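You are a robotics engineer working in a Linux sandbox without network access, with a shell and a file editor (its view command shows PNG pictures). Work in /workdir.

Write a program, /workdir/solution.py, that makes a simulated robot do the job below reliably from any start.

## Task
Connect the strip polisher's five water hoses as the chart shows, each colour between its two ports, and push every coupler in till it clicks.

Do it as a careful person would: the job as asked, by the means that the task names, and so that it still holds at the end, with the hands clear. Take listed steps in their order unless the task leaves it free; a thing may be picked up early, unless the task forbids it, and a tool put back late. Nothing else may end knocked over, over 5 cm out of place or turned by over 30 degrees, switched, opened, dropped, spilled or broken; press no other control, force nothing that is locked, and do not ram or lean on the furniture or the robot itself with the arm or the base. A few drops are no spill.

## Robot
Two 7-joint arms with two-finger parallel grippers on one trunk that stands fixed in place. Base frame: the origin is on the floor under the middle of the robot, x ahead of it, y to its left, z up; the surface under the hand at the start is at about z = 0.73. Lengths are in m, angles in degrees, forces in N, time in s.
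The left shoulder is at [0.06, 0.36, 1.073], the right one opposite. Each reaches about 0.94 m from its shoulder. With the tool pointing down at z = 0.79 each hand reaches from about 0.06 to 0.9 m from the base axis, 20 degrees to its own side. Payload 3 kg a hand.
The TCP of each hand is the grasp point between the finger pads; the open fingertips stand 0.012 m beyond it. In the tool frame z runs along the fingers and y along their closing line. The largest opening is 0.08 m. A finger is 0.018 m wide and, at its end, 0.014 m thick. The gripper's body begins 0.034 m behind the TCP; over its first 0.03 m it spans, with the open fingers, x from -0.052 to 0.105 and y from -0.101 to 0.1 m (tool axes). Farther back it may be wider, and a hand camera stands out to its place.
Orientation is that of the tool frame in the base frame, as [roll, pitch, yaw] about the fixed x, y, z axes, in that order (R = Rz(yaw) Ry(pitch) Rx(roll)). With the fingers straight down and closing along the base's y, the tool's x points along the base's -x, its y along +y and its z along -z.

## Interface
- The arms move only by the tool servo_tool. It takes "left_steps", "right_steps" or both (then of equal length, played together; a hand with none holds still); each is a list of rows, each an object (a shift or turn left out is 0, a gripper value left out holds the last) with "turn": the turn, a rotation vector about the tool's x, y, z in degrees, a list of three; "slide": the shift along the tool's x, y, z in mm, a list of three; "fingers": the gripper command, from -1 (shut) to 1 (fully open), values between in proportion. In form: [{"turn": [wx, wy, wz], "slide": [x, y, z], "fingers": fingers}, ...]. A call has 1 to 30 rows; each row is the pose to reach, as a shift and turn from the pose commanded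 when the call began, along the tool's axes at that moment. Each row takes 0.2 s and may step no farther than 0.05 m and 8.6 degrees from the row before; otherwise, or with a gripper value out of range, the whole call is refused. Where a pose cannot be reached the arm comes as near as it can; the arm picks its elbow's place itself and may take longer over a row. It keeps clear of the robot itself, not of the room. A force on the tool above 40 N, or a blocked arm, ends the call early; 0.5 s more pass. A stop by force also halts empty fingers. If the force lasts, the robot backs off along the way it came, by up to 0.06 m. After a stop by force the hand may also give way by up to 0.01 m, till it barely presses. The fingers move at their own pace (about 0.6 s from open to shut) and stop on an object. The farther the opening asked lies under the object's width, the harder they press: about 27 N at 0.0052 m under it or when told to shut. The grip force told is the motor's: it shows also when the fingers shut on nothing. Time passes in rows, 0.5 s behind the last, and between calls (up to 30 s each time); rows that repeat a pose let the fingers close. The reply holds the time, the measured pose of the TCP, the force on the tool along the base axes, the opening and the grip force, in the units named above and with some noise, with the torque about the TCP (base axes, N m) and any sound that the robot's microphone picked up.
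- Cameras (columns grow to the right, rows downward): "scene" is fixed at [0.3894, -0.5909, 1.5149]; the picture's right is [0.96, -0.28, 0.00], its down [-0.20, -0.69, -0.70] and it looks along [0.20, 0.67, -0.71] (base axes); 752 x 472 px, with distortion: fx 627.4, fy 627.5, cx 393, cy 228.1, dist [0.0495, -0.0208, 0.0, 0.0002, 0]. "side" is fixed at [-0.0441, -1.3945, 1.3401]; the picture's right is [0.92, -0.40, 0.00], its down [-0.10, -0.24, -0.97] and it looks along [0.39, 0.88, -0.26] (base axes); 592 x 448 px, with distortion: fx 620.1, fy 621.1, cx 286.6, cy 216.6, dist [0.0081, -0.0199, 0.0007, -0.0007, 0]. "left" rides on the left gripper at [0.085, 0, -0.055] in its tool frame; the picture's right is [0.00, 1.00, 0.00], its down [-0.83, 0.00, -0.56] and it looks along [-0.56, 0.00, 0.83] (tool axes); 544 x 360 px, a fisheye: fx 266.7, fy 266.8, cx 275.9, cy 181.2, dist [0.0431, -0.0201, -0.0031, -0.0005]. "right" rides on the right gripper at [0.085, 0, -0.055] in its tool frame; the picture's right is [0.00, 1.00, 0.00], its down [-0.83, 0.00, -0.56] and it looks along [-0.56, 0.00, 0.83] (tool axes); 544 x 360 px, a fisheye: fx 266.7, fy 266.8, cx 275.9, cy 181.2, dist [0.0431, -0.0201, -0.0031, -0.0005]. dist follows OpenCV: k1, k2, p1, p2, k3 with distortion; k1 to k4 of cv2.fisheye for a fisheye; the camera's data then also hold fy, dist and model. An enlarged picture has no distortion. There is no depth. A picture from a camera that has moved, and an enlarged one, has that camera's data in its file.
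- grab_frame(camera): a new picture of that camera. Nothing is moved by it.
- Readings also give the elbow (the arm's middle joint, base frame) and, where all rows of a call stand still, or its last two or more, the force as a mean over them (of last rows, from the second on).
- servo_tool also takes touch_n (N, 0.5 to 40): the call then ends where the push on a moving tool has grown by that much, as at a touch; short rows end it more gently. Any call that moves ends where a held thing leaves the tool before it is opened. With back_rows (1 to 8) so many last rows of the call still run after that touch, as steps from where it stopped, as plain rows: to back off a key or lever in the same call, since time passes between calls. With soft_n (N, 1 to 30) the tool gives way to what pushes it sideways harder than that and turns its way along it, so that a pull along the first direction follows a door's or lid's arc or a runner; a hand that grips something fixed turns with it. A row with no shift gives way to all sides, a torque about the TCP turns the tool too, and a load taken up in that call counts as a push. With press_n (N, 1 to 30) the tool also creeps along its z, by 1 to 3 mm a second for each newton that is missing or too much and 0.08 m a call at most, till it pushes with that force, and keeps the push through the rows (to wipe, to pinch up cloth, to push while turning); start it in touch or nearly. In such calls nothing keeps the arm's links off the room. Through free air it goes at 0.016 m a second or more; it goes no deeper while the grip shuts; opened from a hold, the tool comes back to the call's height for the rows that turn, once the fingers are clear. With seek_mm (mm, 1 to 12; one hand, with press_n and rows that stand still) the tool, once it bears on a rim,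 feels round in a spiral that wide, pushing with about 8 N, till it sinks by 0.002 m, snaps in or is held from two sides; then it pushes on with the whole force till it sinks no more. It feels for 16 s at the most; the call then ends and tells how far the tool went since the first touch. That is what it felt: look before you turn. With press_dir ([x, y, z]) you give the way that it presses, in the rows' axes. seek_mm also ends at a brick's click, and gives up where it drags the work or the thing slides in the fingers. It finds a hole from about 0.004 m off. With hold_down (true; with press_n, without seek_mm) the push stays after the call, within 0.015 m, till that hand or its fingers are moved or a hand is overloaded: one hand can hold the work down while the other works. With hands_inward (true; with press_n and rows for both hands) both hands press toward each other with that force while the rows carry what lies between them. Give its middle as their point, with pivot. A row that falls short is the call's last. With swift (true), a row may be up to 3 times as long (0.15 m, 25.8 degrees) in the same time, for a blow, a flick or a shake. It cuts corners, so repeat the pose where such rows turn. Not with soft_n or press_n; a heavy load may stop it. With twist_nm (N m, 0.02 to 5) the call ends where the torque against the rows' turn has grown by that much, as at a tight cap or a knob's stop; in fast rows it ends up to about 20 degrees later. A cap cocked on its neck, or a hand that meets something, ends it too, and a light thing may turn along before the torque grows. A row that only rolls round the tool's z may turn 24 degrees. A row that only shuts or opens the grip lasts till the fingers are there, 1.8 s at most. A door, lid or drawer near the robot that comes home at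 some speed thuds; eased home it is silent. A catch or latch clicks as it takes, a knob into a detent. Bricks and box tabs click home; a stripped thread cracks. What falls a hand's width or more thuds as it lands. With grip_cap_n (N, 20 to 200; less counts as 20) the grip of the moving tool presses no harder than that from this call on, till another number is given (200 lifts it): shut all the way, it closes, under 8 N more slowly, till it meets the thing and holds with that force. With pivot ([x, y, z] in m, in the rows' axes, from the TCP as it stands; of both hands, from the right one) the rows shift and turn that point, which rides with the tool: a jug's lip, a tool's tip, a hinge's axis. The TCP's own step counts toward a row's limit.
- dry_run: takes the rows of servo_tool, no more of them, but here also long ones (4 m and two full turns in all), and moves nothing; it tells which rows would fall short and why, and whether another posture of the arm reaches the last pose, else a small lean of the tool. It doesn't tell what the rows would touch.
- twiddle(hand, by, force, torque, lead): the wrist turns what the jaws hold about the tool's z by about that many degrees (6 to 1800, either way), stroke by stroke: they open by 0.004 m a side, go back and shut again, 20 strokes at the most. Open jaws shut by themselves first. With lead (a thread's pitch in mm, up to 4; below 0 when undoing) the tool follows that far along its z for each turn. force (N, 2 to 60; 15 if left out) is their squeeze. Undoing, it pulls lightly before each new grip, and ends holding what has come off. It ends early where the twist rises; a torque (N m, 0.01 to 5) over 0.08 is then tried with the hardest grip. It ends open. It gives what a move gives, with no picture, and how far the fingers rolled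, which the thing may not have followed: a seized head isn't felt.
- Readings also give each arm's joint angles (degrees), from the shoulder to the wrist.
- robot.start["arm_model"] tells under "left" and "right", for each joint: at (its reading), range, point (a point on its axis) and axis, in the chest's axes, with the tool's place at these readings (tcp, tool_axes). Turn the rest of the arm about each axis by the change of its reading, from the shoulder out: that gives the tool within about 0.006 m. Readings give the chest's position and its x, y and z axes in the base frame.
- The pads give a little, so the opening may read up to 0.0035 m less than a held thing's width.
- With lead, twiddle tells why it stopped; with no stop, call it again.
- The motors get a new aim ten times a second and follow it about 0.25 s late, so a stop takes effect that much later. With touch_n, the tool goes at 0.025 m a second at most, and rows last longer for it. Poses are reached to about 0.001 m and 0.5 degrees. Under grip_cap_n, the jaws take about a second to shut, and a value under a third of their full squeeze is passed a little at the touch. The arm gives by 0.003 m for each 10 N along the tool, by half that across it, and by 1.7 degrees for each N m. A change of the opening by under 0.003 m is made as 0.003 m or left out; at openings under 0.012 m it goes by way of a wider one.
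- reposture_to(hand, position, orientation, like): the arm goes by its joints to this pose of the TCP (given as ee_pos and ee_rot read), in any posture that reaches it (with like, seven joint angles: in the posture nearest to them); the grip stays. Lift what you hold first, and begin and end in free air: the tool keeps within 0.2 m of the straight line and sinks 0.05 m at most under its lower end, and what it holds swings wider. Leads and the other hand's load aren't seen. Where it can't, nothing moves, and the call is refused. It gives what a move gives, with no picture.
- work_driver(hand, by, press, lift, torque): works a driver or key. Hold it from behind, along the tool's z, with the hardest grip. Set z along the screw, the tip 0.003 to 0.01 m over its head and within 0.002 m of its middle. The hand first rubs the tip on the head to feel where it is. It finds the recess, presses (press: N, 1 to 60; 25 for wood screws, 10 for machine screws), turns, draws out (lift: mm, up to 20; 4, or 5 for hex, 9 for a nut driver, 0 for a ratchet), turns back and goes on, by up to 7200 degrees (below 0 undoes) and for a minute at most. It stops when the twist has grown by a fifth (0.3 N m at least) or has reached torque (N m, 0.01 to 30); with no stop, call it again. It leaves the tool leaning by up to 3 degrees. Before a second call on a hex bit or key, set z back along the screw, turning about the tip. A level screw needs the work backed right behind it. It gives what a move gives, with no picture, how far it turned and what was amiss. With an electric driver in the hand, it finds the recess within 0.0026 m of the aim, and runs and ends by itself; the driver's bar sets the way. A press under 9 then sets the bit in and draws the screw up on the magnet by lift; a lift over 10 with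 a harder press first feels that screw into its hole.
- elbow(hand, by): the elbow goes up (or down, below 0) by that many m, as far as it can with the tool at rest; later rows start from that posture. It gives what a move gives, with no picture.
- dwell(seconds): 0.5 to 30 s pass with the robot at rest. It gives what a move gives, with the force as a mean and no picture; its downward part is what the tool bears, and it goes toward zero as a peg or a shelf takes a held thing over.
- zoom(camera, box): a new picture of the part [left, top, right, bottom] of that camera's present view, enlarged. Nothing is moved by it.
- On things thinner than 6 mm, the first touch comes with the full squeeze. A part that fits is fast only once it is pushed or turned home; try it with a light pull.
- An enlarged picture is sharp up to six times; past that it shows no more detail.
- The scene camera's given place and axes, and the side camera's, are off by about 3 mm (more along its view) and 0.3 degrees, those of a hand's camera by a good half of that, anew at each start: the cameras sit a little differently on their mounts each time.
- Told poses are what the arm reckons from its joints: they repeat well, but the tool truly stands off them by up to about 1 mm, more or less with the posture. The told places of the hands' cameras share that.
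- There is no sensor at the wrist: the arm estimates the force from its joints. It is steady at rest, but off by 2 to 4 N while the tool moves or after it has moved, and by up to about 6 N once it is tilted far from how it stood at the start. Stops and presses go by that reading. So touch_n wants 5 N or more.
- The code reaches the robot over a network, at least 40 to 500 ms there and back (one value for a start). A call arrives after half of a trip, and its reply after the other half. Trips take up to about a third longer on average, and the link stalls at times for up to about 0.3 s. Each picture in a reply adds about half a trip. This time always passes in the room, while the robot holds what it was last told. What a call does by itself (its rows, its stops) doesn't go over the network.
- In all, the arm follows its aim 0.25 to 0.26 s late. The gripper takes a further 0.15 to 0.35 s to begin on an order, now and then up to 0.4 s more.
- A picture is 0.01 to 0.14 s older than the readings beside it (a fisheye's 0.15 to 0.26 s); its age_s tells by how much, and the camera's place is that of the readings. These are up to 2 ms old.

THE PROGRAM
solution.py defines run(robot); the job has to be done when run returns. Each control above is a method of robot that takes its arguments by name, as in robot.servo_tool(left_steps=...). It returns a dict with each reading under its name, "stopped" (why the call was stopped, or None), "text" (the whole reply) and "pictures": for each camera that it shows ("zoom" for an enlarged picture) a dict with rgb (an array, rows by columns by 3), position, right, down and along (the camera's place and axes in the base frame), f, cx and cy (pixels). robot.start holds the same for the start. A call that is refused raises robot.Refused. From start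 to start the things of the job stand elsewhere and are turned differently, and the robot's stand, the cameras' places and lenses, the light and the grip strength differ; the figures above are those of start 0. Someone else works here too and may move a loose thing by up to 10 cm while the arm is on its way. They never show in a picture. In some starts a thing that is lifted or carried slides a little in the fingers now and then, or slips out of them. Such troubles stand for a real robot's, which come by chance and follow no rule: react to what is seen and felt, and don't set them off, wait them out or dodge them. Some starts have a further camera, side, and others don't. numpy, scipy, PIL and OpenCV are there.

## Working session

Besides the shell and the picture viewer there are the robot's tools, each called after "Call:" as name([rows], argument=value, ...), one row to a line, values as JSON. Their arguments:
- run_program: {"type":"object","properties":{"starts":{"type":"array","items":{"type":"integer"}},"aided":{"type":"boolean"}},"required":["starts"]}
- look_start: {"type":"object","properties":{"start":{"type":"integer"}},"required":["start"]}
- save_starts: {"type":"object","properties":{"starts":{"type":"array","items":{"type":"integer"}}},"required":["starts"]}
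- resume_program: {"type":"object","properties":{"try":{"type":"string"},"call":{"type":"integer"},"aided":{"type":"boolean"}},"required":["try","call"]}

Start 0 reads:
t: 0.0
left_ee_pos: [0.4458, 0.2717, 1.0765]
left_ee_rot: [-179.9, 0.0, 179.9]
left_force: [0.0, 0.0, 0.0]
left_moment: [0.0, 0.0, 0.0]
left_opening: 0.0799
left_grasp_force: 0.1
left_joint angles: [5.5, -27.1, 6.9, 145.1, 3.6, 61.9, 9.8]
left_elbow: [-0.012, 0.3569, 1.3921]
right_ee_pos: [0.6448, -0.0986, 1.1133]
right_ee_rot: [-180.0, 0.0, 180.0]
right_force: [0.0, 0.0, 0.0]
right_moment: [0.0, 0.0, 0.0]
right_opening: 0.0799
right_grasp_force: 0.1
right_joint angles: [19.0, 15.1, 5.8, 92.5, -1.6, 72.5, 25.1]
right_elbow: [0.2101, -0.2998, 1.357]
chest position: [-0.0001, -0.0002, 1.073]
chest axes: [[1.0, 0.0, 0.0], [0.0, 1.0, 0.0], [0.0, 0.0, 1.0]]
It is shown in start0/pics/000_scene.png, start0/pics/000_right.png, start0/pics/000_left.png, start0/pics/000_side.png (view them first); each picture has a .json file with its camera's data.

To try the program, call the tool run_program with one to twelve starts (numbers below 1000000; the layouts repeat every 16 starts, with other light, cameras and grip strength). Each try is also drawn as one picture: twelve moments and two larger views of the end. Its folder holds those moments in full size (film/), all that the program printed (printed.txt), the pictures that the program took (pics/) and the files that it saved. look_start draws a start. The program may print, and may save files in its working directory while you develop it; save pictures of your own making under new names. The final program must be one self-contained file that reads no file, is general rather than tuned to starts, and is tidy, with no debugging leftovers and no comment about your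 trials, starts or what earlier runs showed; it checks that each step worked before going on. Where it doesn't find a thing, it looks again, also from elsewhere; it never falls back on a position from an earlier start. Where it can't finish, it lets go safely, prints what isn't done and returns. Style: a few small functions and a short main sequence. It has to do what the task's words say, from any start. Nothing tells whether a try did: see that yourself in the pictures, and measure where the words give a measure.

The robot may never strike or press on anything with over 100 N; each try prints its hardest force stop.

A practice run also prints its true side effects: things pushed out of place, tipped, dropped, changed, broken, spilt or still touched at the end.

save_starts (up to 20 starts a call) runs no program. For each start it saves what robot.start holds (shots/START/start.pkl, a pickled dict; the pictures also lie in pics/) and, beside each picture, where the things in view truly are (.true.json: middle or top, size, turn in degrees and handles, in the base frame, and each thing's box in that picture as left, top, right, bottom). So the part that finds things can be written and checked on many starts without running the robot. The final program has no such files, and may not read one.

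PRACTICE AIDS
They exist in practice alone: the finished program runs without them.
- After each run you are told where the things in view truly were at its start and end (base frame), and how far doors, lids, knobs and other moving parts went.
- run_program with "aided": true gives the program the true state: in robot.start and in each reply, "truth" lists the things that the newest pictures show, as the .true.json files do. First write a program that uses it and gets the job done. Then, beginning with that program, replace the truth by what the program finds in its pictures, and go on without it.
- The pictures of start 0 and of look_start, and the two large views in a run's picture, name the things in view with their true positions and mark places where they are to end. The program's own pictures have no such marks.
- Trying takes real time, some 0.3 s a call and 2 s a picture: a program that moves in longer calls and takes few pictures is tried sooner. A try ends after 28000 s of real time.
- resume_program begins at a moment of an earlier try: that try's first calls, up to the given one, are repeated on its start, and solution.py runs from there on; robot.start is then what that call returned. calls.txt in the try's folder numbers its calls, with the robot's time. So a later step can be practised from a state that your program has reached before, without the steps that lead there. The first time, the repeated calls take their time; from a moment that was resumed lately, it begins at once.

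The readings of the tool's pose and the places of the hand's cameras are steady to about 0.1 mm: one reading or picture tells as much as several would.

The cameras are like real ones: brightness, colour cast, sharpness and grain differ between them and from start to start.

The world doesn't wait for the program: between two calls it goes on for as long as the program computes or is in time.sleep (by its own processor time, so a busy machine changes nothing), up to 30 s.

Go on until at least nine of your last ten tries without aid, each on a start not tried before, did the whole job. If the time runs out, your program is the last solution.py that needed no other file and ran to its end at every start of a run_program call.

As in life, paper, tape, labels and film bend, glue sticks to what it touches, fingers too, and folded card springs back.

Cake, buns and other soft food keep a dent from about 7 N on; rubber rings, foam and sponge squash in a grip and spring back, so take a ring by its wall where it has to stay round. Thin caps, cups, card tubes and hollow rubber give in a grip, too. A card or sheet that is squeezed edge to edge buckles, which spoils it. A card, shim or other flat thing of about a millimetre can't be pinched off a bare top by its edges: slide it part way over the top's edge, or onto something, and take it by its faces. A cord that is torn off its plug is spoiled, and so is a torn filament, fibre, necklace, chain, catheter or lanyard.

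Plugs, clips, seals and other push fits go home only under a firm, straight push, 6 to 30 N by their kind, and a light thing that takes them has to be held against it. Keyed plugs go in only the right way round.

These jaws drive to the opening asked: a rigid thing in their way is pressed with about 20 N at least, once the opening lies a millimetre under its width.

```bash
cd /workdir; ls -laR . | head -60; cat start0/pics/*.json; nproc; free -g; python3 -c "import cv2, scipy, numpy; print(cv2.__version__, scipy.__version__, numpy.__version__)"
```

```text
.:
total 16
drwxr-xr-x  4 agent agent 4096 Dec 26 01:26 .
drwxr-xr-x 22 root  root  4096 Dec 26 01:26 ..
drwxr-xr-x  2 agent agent 4096 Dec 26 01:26 pics
drwxr-xr-x  3 agent agent 4096 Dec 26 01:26 start0

./pics:
total 8
drwxr-xr-x 2 agent agent 4096 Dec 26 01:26 .
drwxr-xr-x 4 agent agent 4096 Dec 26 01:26 ..

./start0:
total 12
drwxr-xr-x 3 agent agent 4096 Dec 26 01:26 .
drwxr-xr-x 4 agent agent 4096 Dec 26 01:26 ..
drwxr-xr-x 2 agent agent 4096 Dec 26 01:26 pics

./start0/pics:
total 1428
drwxr-xr-x 2 agent agent   4096 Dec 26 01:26 .
drwxr-xr-x 3 agent agent   4096 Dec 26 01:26 ..
-rw-r--r-- 1 agent agent    273 Jan  1  1970 000_left.json
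-rw-r--r-- 1 agent agent 305277 Jan  1  1970 000_left.png
-rw-r--r-- 1 agent agent    275 Jan  1  1970 000_right.json
-rw-r--r-- 1 agent agent 318849 Jan  1  1970 000_right.png
-rw-r--r-- 1 agent agent    274 Jan  1  1970 000_scene.json
-rw-r--r-- 1 agent agent 464125 Jan  1  1970 000_scene.png
-rw-r--r-- 1 agent agent    276 Jan  1  1970 000_side.json
-rw-r--r-- 1 agent agent 343007 Jan  1  1970 000_side.png
{"position": [0.3616, 0.2716, 1.1304], "right": [0.0002, 1.0, -0.0023], "down": [0.8275, 0.0011, 0.5615], "along": [0.5615, -0.002, -0.8275], "f": 266.7, "cx": 275.9, "cy": 181.2, "fy": 266.8, "dist": [0.0431, -0.0201, -0.0031, -0.0005], "model": "fisheye", "age_s": 0.163}{"position": [0.5592, -0.098, 1.1685], "right": [-0.0009, 1.0, -0.0015], "down": [0.8274, 0.0016, 0.5617], "along": [0.5617, -0.0008, -0.8274], "f": 266.7, "cx": 275.9, "cy": 181.2, "fy": 266.8, "dist": [0.0431, -0.0201, -0.0031, -0.0005], "model": "fisheye", "age_s": 0.215}{"position": [0.3894, -0.5909, 1.5149], "right": [0.9601, -0.2795, 0.0], "down": [-0.1997, -0.6861, -0.6995], "along": [0.1955, 0.6716, -0.7146], "f": 627.4, "cx": 393.0, "cy": 228.1, "fy": 627.5, "dist": [0.0495, -0.0208, 0.0, 0.0002, 0], "model": "radial", "age_s": 0.089}{"position": [-0.0441, -1.3945, 1.3401], "right": [0.9165, -0.4, 0.0], "down": [-0.1042, -0.2387, -0.9655], "along": [0.3862, 0.8849, -0.2604], "f": 620.1, "cx": 286.6, "cy": 216.6, "fy": 621.1, "dist": [0.0081, -0.0199, 0.0007, -0.0007, 0], "model": "radial", "age_s": 0.089}2
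               total        used        free      shared  buff/cache   available
Mem:               3           0           3           0           0           3
Swap:              0           0           0
4.12.0 1.16.1 2.3.5
```

View /workdir/start0/pics/000_scene.png

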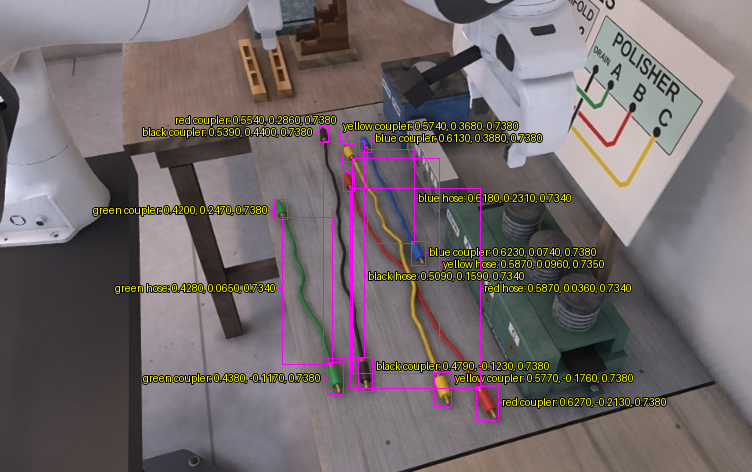

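View /workdir/start0/pics/000_right.png

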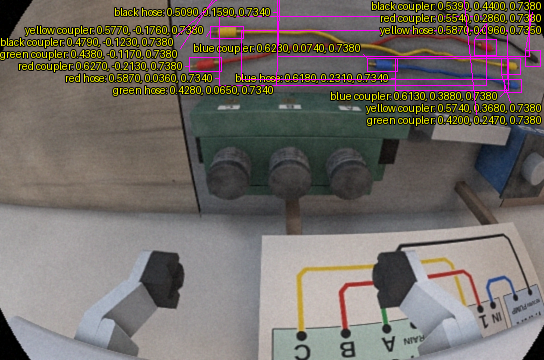

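View /workdir/start0/pics/000_left.png

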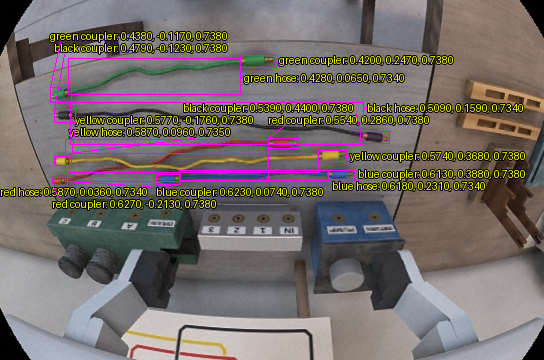

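View /workdir/start0/pics/000_side.png

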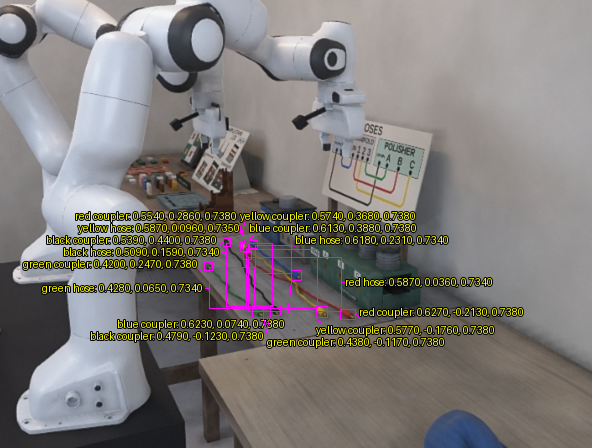

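Call:
save_starts(starts=[0,1,2,3,4,5,6,7,8,9,10,11,12,13,14,15])

```text
shots/0: start.pkl, pics/000_scene.true.json, pics/000_right.true.json, pics/000_left.true.json, pics/000_side.true.json
shots/1: start.pkl, pics/000_scene.true.json, pics/000_right.true.json, pics/000_left.true.json, pics/000_side.true.json
shots/2: start.pkl, pics/000_scene.true.json, pics/000_right.true.json, pics/000_left.true.json, pics/000_side.true.json
shots/3: start.pkl, pics/000_scene.true.json, pics/000_right.true.json, pics/000_left.true.json, pics/000_side.true.json
shots/4: start.pkl, pics/000_scene.true.json, pics/000_right.true.json, pics/000_left.true.json, pics/000_side.true.json
shots/5: start.pkl, pics/000_scene.true.json, pics/000_right.true.json, pics/000_left.true.json, pics/000_side.true.json
shots/6: start.pkl, pics/000_scene.true.json, pics/000_right.true.json, pics/000_left.true.json, pics/000_side.true.json
shots/7: start.pkl, pics/000_scene.true.json, pics/000_right.true.json, pics/000_left.true.json, pics/000_side.true.json
shots/8: start.pkl, pics/000_scene.true.json, pics/000_right.true.json, pics/000_left.true.json, pics/000_side.true.json
shots/9: start.pkl, pics/000_scene.true.json, pics/000_right.true.json, pics/000_left.true.json, pics/000_side.true.json
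shots/10: start.pkl, pics/000_scene.true.json, pics/000_right.true.json, pics/000_left.true.json, pics/000_side.true.json
shots/11: start.pkl, pics/000_scene.true.json, pics/000_right.true.json, pics/000_left.true.json, pics/000_side.true.json
shots/12: start.pkl, pics/000_scene.true.json, pics/000_right.true.json, pics/000_left.true.json, pics/000_side.true.json
shots/13: start.pkl, pics/000_scene.true.json, pics/000_right.true.json, pics/000_left.true.json, pics/000_side.true.json
shots/14: start.pkl, pics/000_scene.true.json, pics/000_right.true.json, pics/000_left.true.json, pics/000_side.true.json
shots/15: start.pkl, pics/000_scene.true.json, pics/000_right.true.json, pics/000_left.true.json, pics/000_side.true.json
```

```bash
cd /workdir; ls -R shots/0; cat shots/0/pics/000_left.true.json; echo; python3 -c "
import pickle
d=pickle.load(open('shots/0/start.pkl','rb'))
for k,v in d.items():
    if k=='pictures':
        for c,p in v.items(): print(c,{a:(b.shape if hasattr(b,'shape') else b) for a,b in p.items()})
    else: print(k,':',v)
"
```

```text
shots/0:
pics
start.pkl

shots/0/pics:
000_left.json
000_left.png
000_left.true.json
000_right.json
000_right.png
000_right.true.json
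000_scene.json
000_scene.png
000_scene.true.json
000_side.json
000_side.png
000_side.true.json
{"time_s": 0.0, "things": [{"name": "blue hose", "centre": [0.618, 0.231, 0.734], "corners": [[0.613, 0.366, 0.738], [0.622, 0.096, 0.738], [0.622, 0.096, 0.738], [0.613, 0.366, 0.738]], "top_z": 0.738, "box": [179, 170, 328, 180]}, {"name": "blue coupler", "centre": [0.613, 0.388, 0.738], "size": [0.016, 0.016, 0.049], "yaw": -5.0, "tilt": 90, "foot_top_z": [0.73, 0.746], "box": [328, 170, 354, 179]}, {"name": "blue coupler", "centre": [0.623, 0.074, 0.738], "size": [0.016, 0.016, 0.049], "yaw": -4.0, "tilt": 90, "foot_top_z": [0.73, 0.746], "box": [156, 174, 180, 184]}, {"name": "yellow hose", "centre": [0.587, 0.096, 0.735], "corners": [[0.577, 0.346, 0.738], [0.578, -0.153, 0.738], [0.578, -0.153, 0.738], [0.577, 0.346, 0.738]], "top_z": 0.739, "box": [69, 153, 318, 172]}, {"name": "yellow coupler", "centre": [0.574, 0.368, 0.738], "size": [0.016, 0.016, 0.049], "yaw": 7.0, "tilt": 90, "foot_top_z": [0.73, 0.746], "box": [318, 150, 346, 161]}, {"name": "yellow coupler", "centre": [0.577, -0.176, 0.738], "size": [0.016, 0.016, 0.049], "yaw": 19.0, "tilt": 90, "foot_top_z": [0.73, 0.746], "box": [54, 156, 71, 165]}, {"name": "red hose", "centre": [0.587, 0.036, 0.734], "corners": [[0.554, 0.263, 0.738], [0.625, -0.191, 0.738], [0.625, -0.191, 0.738], [0.554, 0.263, 0.738]], "top_z": 0.738, "box": [65, 139, 268, 181]}, {"name": "red coupler", "centre": [0.554, 0.286, 0.738], "size": [0.016, 0.016, 0.049], "yaw": 0.0, "tilt": 90, "foot_top_z": [0.73, 0.746], "box": [268, 138, 299, 148]}, {"name": "red coupler", "centre": [0.627, -0.213, 0.738], "size": [0.016, 0.016, 0.049], "yaw": 6.0, "tilt": 90, "foot_top_z": [0.73, 0.746], "box": [52, 177, 67, 185]}, {"name": "black hose",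 "centre": [0.509, 0.159, 0.734], "corners": [[0.481, -0.1, 0.738], [0.481, -0.1, 0.738], [0.537, 0.417, 0.738], [0.537, 0.417, 0.738]], "top_z": 0.738, "box": [70, 102, 363, 144]}, {"name": "black coupler", "centre": [0.539, 0.44, 0.738], "size": [0.016, 0.016, 0.049], "yaw": -7.0, "tilt": 90, "foot_top_z": [0.73, 0.746], "box": [360, 131, 389, 143]}, {"name": "black coupler", "centre": [0.479, -0.123, 0.738], "size": [0.016, 0.016, 0.049], "yaw": -8.0, "tilt": 90, "foot_top_z": [0.73, 0.746], "box": [54, 109, 75, 122]}, {"name": "green hose", "centre": [0.428, 0.065, 0.734], "corners": [[0.421, 0.225, 0.738], [0.437, -0.095, 0.738], [0.437, -0.095, 0.738], [0.421, 0.225, 0.738]], "top_z": 0.738, "box": [68, 58, 240, 94]}, {"name": "green coupler", "centre": [0.42, 0.247, 0.738], "size": [0.016, 0.016, 0.049], "yaw": -2.0, "tilt": 90, "foot_top_z": [0.73, 0.746], "box": [240, 55, 275, 67]}, {"name": "green coupler", "centre": [0.438, -0.117, 0.738], "size": [0.016, 0.016, 0.049], "yaw": -3.0, "tilt": 90, "foot_top_z": [0.73, 0.746], "box": [50, 87, 71, 102]}]}
stopped : None
text : t: 0.0
left_ee_pos: [0.4458, 0.2717, 1.0765]
left_ee_rot: [-179.9, 0.0, 179.9]
left_force: [0.0, 0.0, 0.0]
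left_moment: [0.0, 0.0, 0.0]
left_opening: 0.0799
left_grasp_force: 0.1
left_joint angles: [5.5, -27.1, 6.9, 145.1, 3.6, 61.9, 9.8]
left_elbow: [-0.012, 0.3569, 1.3921]
right_ee_pos: [0.6448, -0.0986, 1.1133]
right_ee_rot: [-180.0, 0.0, 180.0]
right_force: [0.0, 0.0, 0.0]
right_moment: [0.0, 0.0, 0.0]
right_opening: 0.0799
right_grasp_force: 0.1
right_joint angles: [19.0, 15.1, 5.8, 92.5, -1.6, 72.5, 25.1]
right_elbow: [0.2101, -0.2998, 1.357]
chest position: [-0.0001, -0.0002, 1.073]
chest axes: [[1.0, 0.0, 0.0], [0.0, 1.0, 0.0], [0.0, 0.0, 1.0]]
t : 0.0
left_ee_pos : [0.4458, 0.2717, 1.0765]
left_ee_rot : [-179.9, 0.0, 179.9]
left_force : [0.0, 0.0, 0.0]
left_moment : [0.0, 0.0, 0.0]
left_opening : 0.0799
left_grasp_force : 0.1
left_joint angles : [5.5, -27.1, 6.9, 145.1, 3.6, 61.9, 9.8]
left_elbow : [-0.012, 0.3569, 1.3921]
right_ee_pos : [0.6448, -0.0986, 1.1133]
right_ee_rot : [-180.0, 0.0, 180.0]
right_force : [0.0, 0.0, 0.0]
right_moment : [0.0, 0.0, 0.0]
right_opening : 0.0799
right_grasp_force : 0.1
right_joint angles : [19.0, 15.1, 5.8, 92.5, -1.6, 72.5, 25.1]
right_elbow : [0.2101, -0.2998, 1.357]
chest position : [-0.0001, -0.0002, 1.073]
chest axes : [[1.0, 0.0, 0.0], [0.0, 1.0, 0.0], [0.0, 0.0, 1.0]]
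scene {'position': (3,), 'right': (3,), 'down': (3,), 'along': (3,), 'f': 627.4, 'cx': 393.0, 'cy': 228.1, 'fy': 627.5, 'dist': (5,), 'model': 'radial', 'age_s': 0.089, 'rgb': (472, 752, 3)}
right {'position': (3,), 'right': (3,), 'down': (3,), 'along': (3,), 'f': 266.7, 'cx': 275.9, 'cy': 181.2, 'fy': 266.8, 'dist': (4,), 'model': 'fisheye', 'age_s': 0.215, 'rgb': (360, 544, 3)}
left {'position': (3,), 'right': (3,), 'down': (3,), 'along': (3,), 'f': 266.7, 'cx': 275.9, 'cy': 181.2, 'fy': 266.8, 'dist': (4,), 'model': 'fisheye', 'age_s': 0.163, 'rgb': (360, 544, 3)}
side {'position': (3,), 'right': (3,), 'down': (3,), 'along': (3,), 'f': 620.1, 'cx': 286.6, 'cy': 216.6, 'fy': 621.1, 'dist': (5,), 'model': 'radial', 'age_s': 0.089, 'rgb': (448, 592, 3)}
arm_model : {'left': {'at': [5.47, -27.15, 6.87, 145.11, 3.62, 61.91, 9.81], 'range': [[-164.0, 164.0], [-99.0, 99.0], [-164.0, 164.0], [6.0, 174.0], [-164.0, 164.0], [-33.0, 179.0], [-209.0, 119.0]], 'point': [[0.06, 0.36, 0.0], [0.06, 0.36, 0.0], [-0.0835, 0.3737, 0.2812], [-0.0119, 0.357, 0.3186], [0.3591, 0.287, 0.2104], [0.3591, 0.287, 0.2104], [0.4458, 0.2717, 0.1034]], 'axis': [[0.0, 0.0, -1.0], [0.0952, 0.9955, 0.0], [0.4542, -0.0435, -0.8898], [0.2005, 0.9782, 0.0546], [-0.869, 0.1519, 0.4708], [0.1716, 0.9852, -0.0011], [0.0002, 0.0011, 1.0]], 'slides': [False, False, False, False, False, False, False], 'tcp': [0.4458, 0.2716, 0.0034], 'tool_axes': [[-1.0, 0.0011, 0.0002], [0.0011, 1.0, -0.0011], [-0.0002, -0.0011, -1.0]]}, 'right': {'at': [18.99, 15.05, 5.83, 92.47, -1.59, 72.55, 25.11], 'range': [[-164.0, 164.0], [-99.0, 99.0], [-164.0, 164.0], [6.0, 174.0], [-164.0, 164.0], [-33.0, 179.0], [-209.0, 119.0]], 'point': [[0.06, -0.36, 0.0], [0.06, -0.36, 0.0], [0.1376, -0.3333, 0.3052], [0.2098, -0.2996, 0.2838],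 [0.565, -0.1358, 0.2474], [0.565, -0.1358, 0.2474], [0.6447, -0.0985, 0.1404]], 'axis': [[0.0, 0.0, 1.0], [-0.3254, 0.9456, 0.0], [0.2456, 0.0845, 0.9657], [-0.4164, 0.9088, 0.0264], [0.864, 0.4046, -0.2998], [-0.4241, 0.9056, -0.0002], [0.0002, -0.0001, -1.0]], 'slides': [False, False, False, False, False, False, False], 'tcp': [0.6447, -0.0985, 0.0404], 'tool_axes': [[-1.0, 0.0002, -0.0002], [0.0002, 1.0, -0.0001], [0.0002, -0.0001, -1.0]]}}
```

```bash
cd /workdir; mkdir -p tmp; cat > tmp/mont.py <<'E'
import pickle, numpy as np, cv2
for cam in ['scene','left','right','side']:
  for part in range(2):
    ims=[]
    for s in range(part*8,part*8+8):
        d=pickle.load(open(f'shots/{s}/start.pkl','rb'))
        if cam in d['pictures']:
            im=d['pictures'][cam]['rgb'][:,:,::-1].copy()
        else: im=np.zeros((448,592,3),np.uint8)
        im=cv2.resize(im,(660,420))
        cv2.putText(im,str(s),(10,30),0,1,(0,0,255),2)
        ims.append(im)
    ims.append(ims[0]*0)
    cv2.imwrite(f'tmp/m_{cam}{part}.png',np.vstack([np.hstack(ims[i*3:i*3+3]) for i in range(3)]))
for s in range(16):
    d=pickle.load(open(f'shots/{s}/start.pkl','rb'))
    print(s,d['left_ee_pos'],d['left_ee_rot'],d['right_ee_pos'],d['right_ee_rot'],d['chest position'],{c:(p['rgb'].shape[:2],round(p['f']),p.get('model')) for c,p in d['pictures'].items()}, d['pictures']['scene']['position'])
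E
python3 tmp/mont.py
```

```text
0 [0.4458, 0.2717, 1.0765] [-179.9, 0.0, 179.9] [0.6448, -0.0986, 1.1133] [-180.0, 0.0, 180.0] [-0.0001, -0.0002, 1.073] {'scene': ((472, 752), 627, 'radial'), 'right': ((360, 544), 267, 'fisheye'), 'left': ((360, 544), 267, 'fisheye'), 'side': ((448, 592), 620, 'radial')} [ 0.3894 -0.5909  1.5149]
1 [0.5643, 0.3847, 1.0984] [-179.9, 0.0, -179.7] [0.5639, -0.1212, 1.0779] [-179.9, 0.0, -179.8] [0.0001, -0.0001, 1.0727] {'scene': ((472, 752), 530, 'radial'), 'right': ((360, 544), 267, 'fisheye'), 'left': ((360, 544), 267, 'fisheye'), 'side': ((448, 592), 620, 'radial')} [ 0.4764 -0.7819  1.0853]
2 [0.584, 0.333, 1.0687] [-180.0, 0.0, 180.0] [0.5512, -0.1265, 1.0804] [-180.0, 0.0, 180.0] [0.0, -0.0, 1.0731] {'scene': ((472, 752), 643, 'radial'), 'right': ((360, 544), 267, 'fisheye'), 'left': ((360, 544), 267, 'fisheye'), 'side': ((448, 592), 596, 'radial')} [0.1803 0.9657 1.7954]
3 [0.4077, 0.3358, 1.0691] [180.0, 0.0, -179.9] [0.5632, 0.0038, 1.1467] [-180.0, 0.0, -180.0] [-0.0003, -0.0, 1.073] {'scene': ((472, 752), 560, 'radial'), 'right': ((360, 544), 267, 'fisheye'), 'left': ((360, 544), 267, 'fisheye'), 'side': ((448, 592), 596, 'radial')} [ 0.4334 -0.6357  1.2674]
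4 [0.4624, 0.2696, 1.0769] [-180.0, 0.0, 179.9] [0.5518, -0.1022, 1.1152] [-180.0, 0.0, 180.0] [0.0, -0.0, 1.0728] {'scene': ((472, 752), 539, 'radial'), 'right': ((360, 544), 267, 'fisheye'), 'left': ((360, 544), 267, 'fisheye'), 'side': ((448, 592), 620, 'radial')} [ 0.3442 -0.6527  1.41  ]
5 [0.5354, 0.4293, 1.1364] [-180.0, 0.0, 179.9] [0.4851, 0.0031, 1.1044] [179.9, 0.1, -179.9] [-0.0001, -0.0001, 1.073] {'scene': ((472, 752), 559, 'radial'), 'right': ((360, 544), 267, 'fisheye'), 'left': ((360, 544), 267, 'fisheye'), 'side': ((448, 592), 568, 'radial')} [ 0.2904 -0.657   1.104 ]
6 [0.5871, 0.314, 1.1351] [-179.9, 0.1, 180.0] [0.6368, -0.1075, 1.1569] [180.0, 0.0, -180.0] [-0.0002, 0.0, 1.0731] {'scene': ((472, 752), 643, 'radial'), 'right': ((360, 544), 267, 'fisheye'), 'left': ((360, 544), 267, 'fisheye'), 'side': ((448, 592), 512, 'radial')} [ 0.0751 -0.6355  1.1882]
7 [0.4467, 0.2958, 1.1503] [-179.9, 0.1, 179.9] [0.5146, -0.1299, 1.1152] [-179.9, 0.0, -179.9] [0.0001, 0.0001, 1.0731] {'scene': ((472, 752), 643, 'radial'), 'right': ((360, 544), 267, 'fisheye'), 'left': ((360, 544), 267, 'fisheye'), 'side': ((448, 592), 620, 'radial')} [ 0.3843 -0.9249  1.6263]
8 [0.4978, 0.3644, 1.1383] [180.0, 0.0, -180.0] [0.6724, -0.1886, 1.0609] [180.0, 0.0, -180.0] [0.0001, 0.0, 1.0731] {'scene': ((472, 752), 643, 'radial'), 'right': ((360, 544), 267, 'fisheye'), 'left': ((360, 544), 267, 'fisheye'), 'side': ((448, 592), 526, 'radial')} [ 0.2089 -0.871   1.6737]
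9 [0.4664, 0.253, 1.067] [180.0, 0.0, -179.9] [0.6184, -0.1608, 1.1566] [-180.0, 0.0, 180.0] [-0.0, -0.0, 1.0729] {'scene': ((472, 752), 643, 'radial'), 'right': ((360, 544), 267, 'fisheye'), 'left': ((360, 544), 267, 'fisheye'), 'side': ((448, 592), 620, 'radial')} [ 0.2465 -0.5919  1.4201]
10 [0.423, 0.2958, 1.0722] [180.0, 0.0, -180.0] [0.5087, -0.1196, 1.1656] [180.0, 0.0, -180.0] [0.0001, 0.0, 1.0727] {'scene': ((472, 752), 469, 'radial'), 'right': ((360, 544), 267, 'fisheye'), 'left': ((360, 544), 267, 'fisheye'), 'side': ((448, 592), 496, 'radial')} [0.4086 0.8526 1.5058]
11 [0.4523, 0.3137, 1.1508] [179.9, -0.1, 179.9] [0.5564, -0.148, 1.0747] [180.0, 0.0, -180.0] [0.0001, 0.0001, 1.0729] {'scene': ((472, 752), 643, 'radial'), 'right': ((360, 544), 267, 'fisheye'), 'left': ((360, 544), 267, 'fisheye'), 'side': ((448, 592), 521, 'radial')} [-0.1821  1.0398  2.1027]
12 [0.4078, 0.3198, 1.0827] [-180.0, 0.0, -180.0] [0.5696, -0.1336, 1.1613] [180.0, 0.0, 180.0] [0.0001, 0.0001, 1.0731] {'scene': ((472, 752), 531, 'radial'), 'right': ((360, 544), 267, 'fisheye'), 'left': ((360, 544), 267, 'fisheye'), 'side': ((448, 592), 620, 'radial')} [ 0.4464 -0.6231  1.3938]
13 [0.444, 0.2968, 1.0992] [180.0, 0.1, -180.0] [0.5762, -0.1302, 1.0701] [180.0, 0.0, -179.9] [0.0001, -0.0, 1.0731] {'scene': ((472, 752), 588, 'radial'), 'right': ((360, 544), 267, 'fisheye'), 'left': ((360, 544), 267, 'fisheye'), 'side': ((448, 592), 620, 'radial')} [ 0.2608 -0.719   1.1188]
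14 [0.5223, 0.2622, 1.135] [-180.0, 0.0, -180.0] [0.6091, -0.1219, 1.1596] [-180.0, 0.0, 180.0] [0.0002, 0.0001, 1.073] {'scene': ((472, 752), 641, 'radial'), 'right': ((360, 544), 267, 'fisheye'), 'left': ((360, 544), 267, 'fisheye'), 'side': ((448, 592), 620, 'radial')} [ 0.1344 -0.6151  1.258 ]
15 [0.4344, 0.3526, 1.1128] [-180.0, 0.0, -180.0] [0.6817, -0.1447, 1.1621] [-180.0, 0.0, 180.0] [-0.0, 0.0001, 1.0731] {'scene': ((472, 752), 580, 'radial'), 'right': ((360, 544), 267, 'fisheye'), 'left': ((360, 544), 267, 'fisheye'), 'side': ((448, 592), 562, 'radial')} [ 0.3382 -0.6782  1.1205]
```

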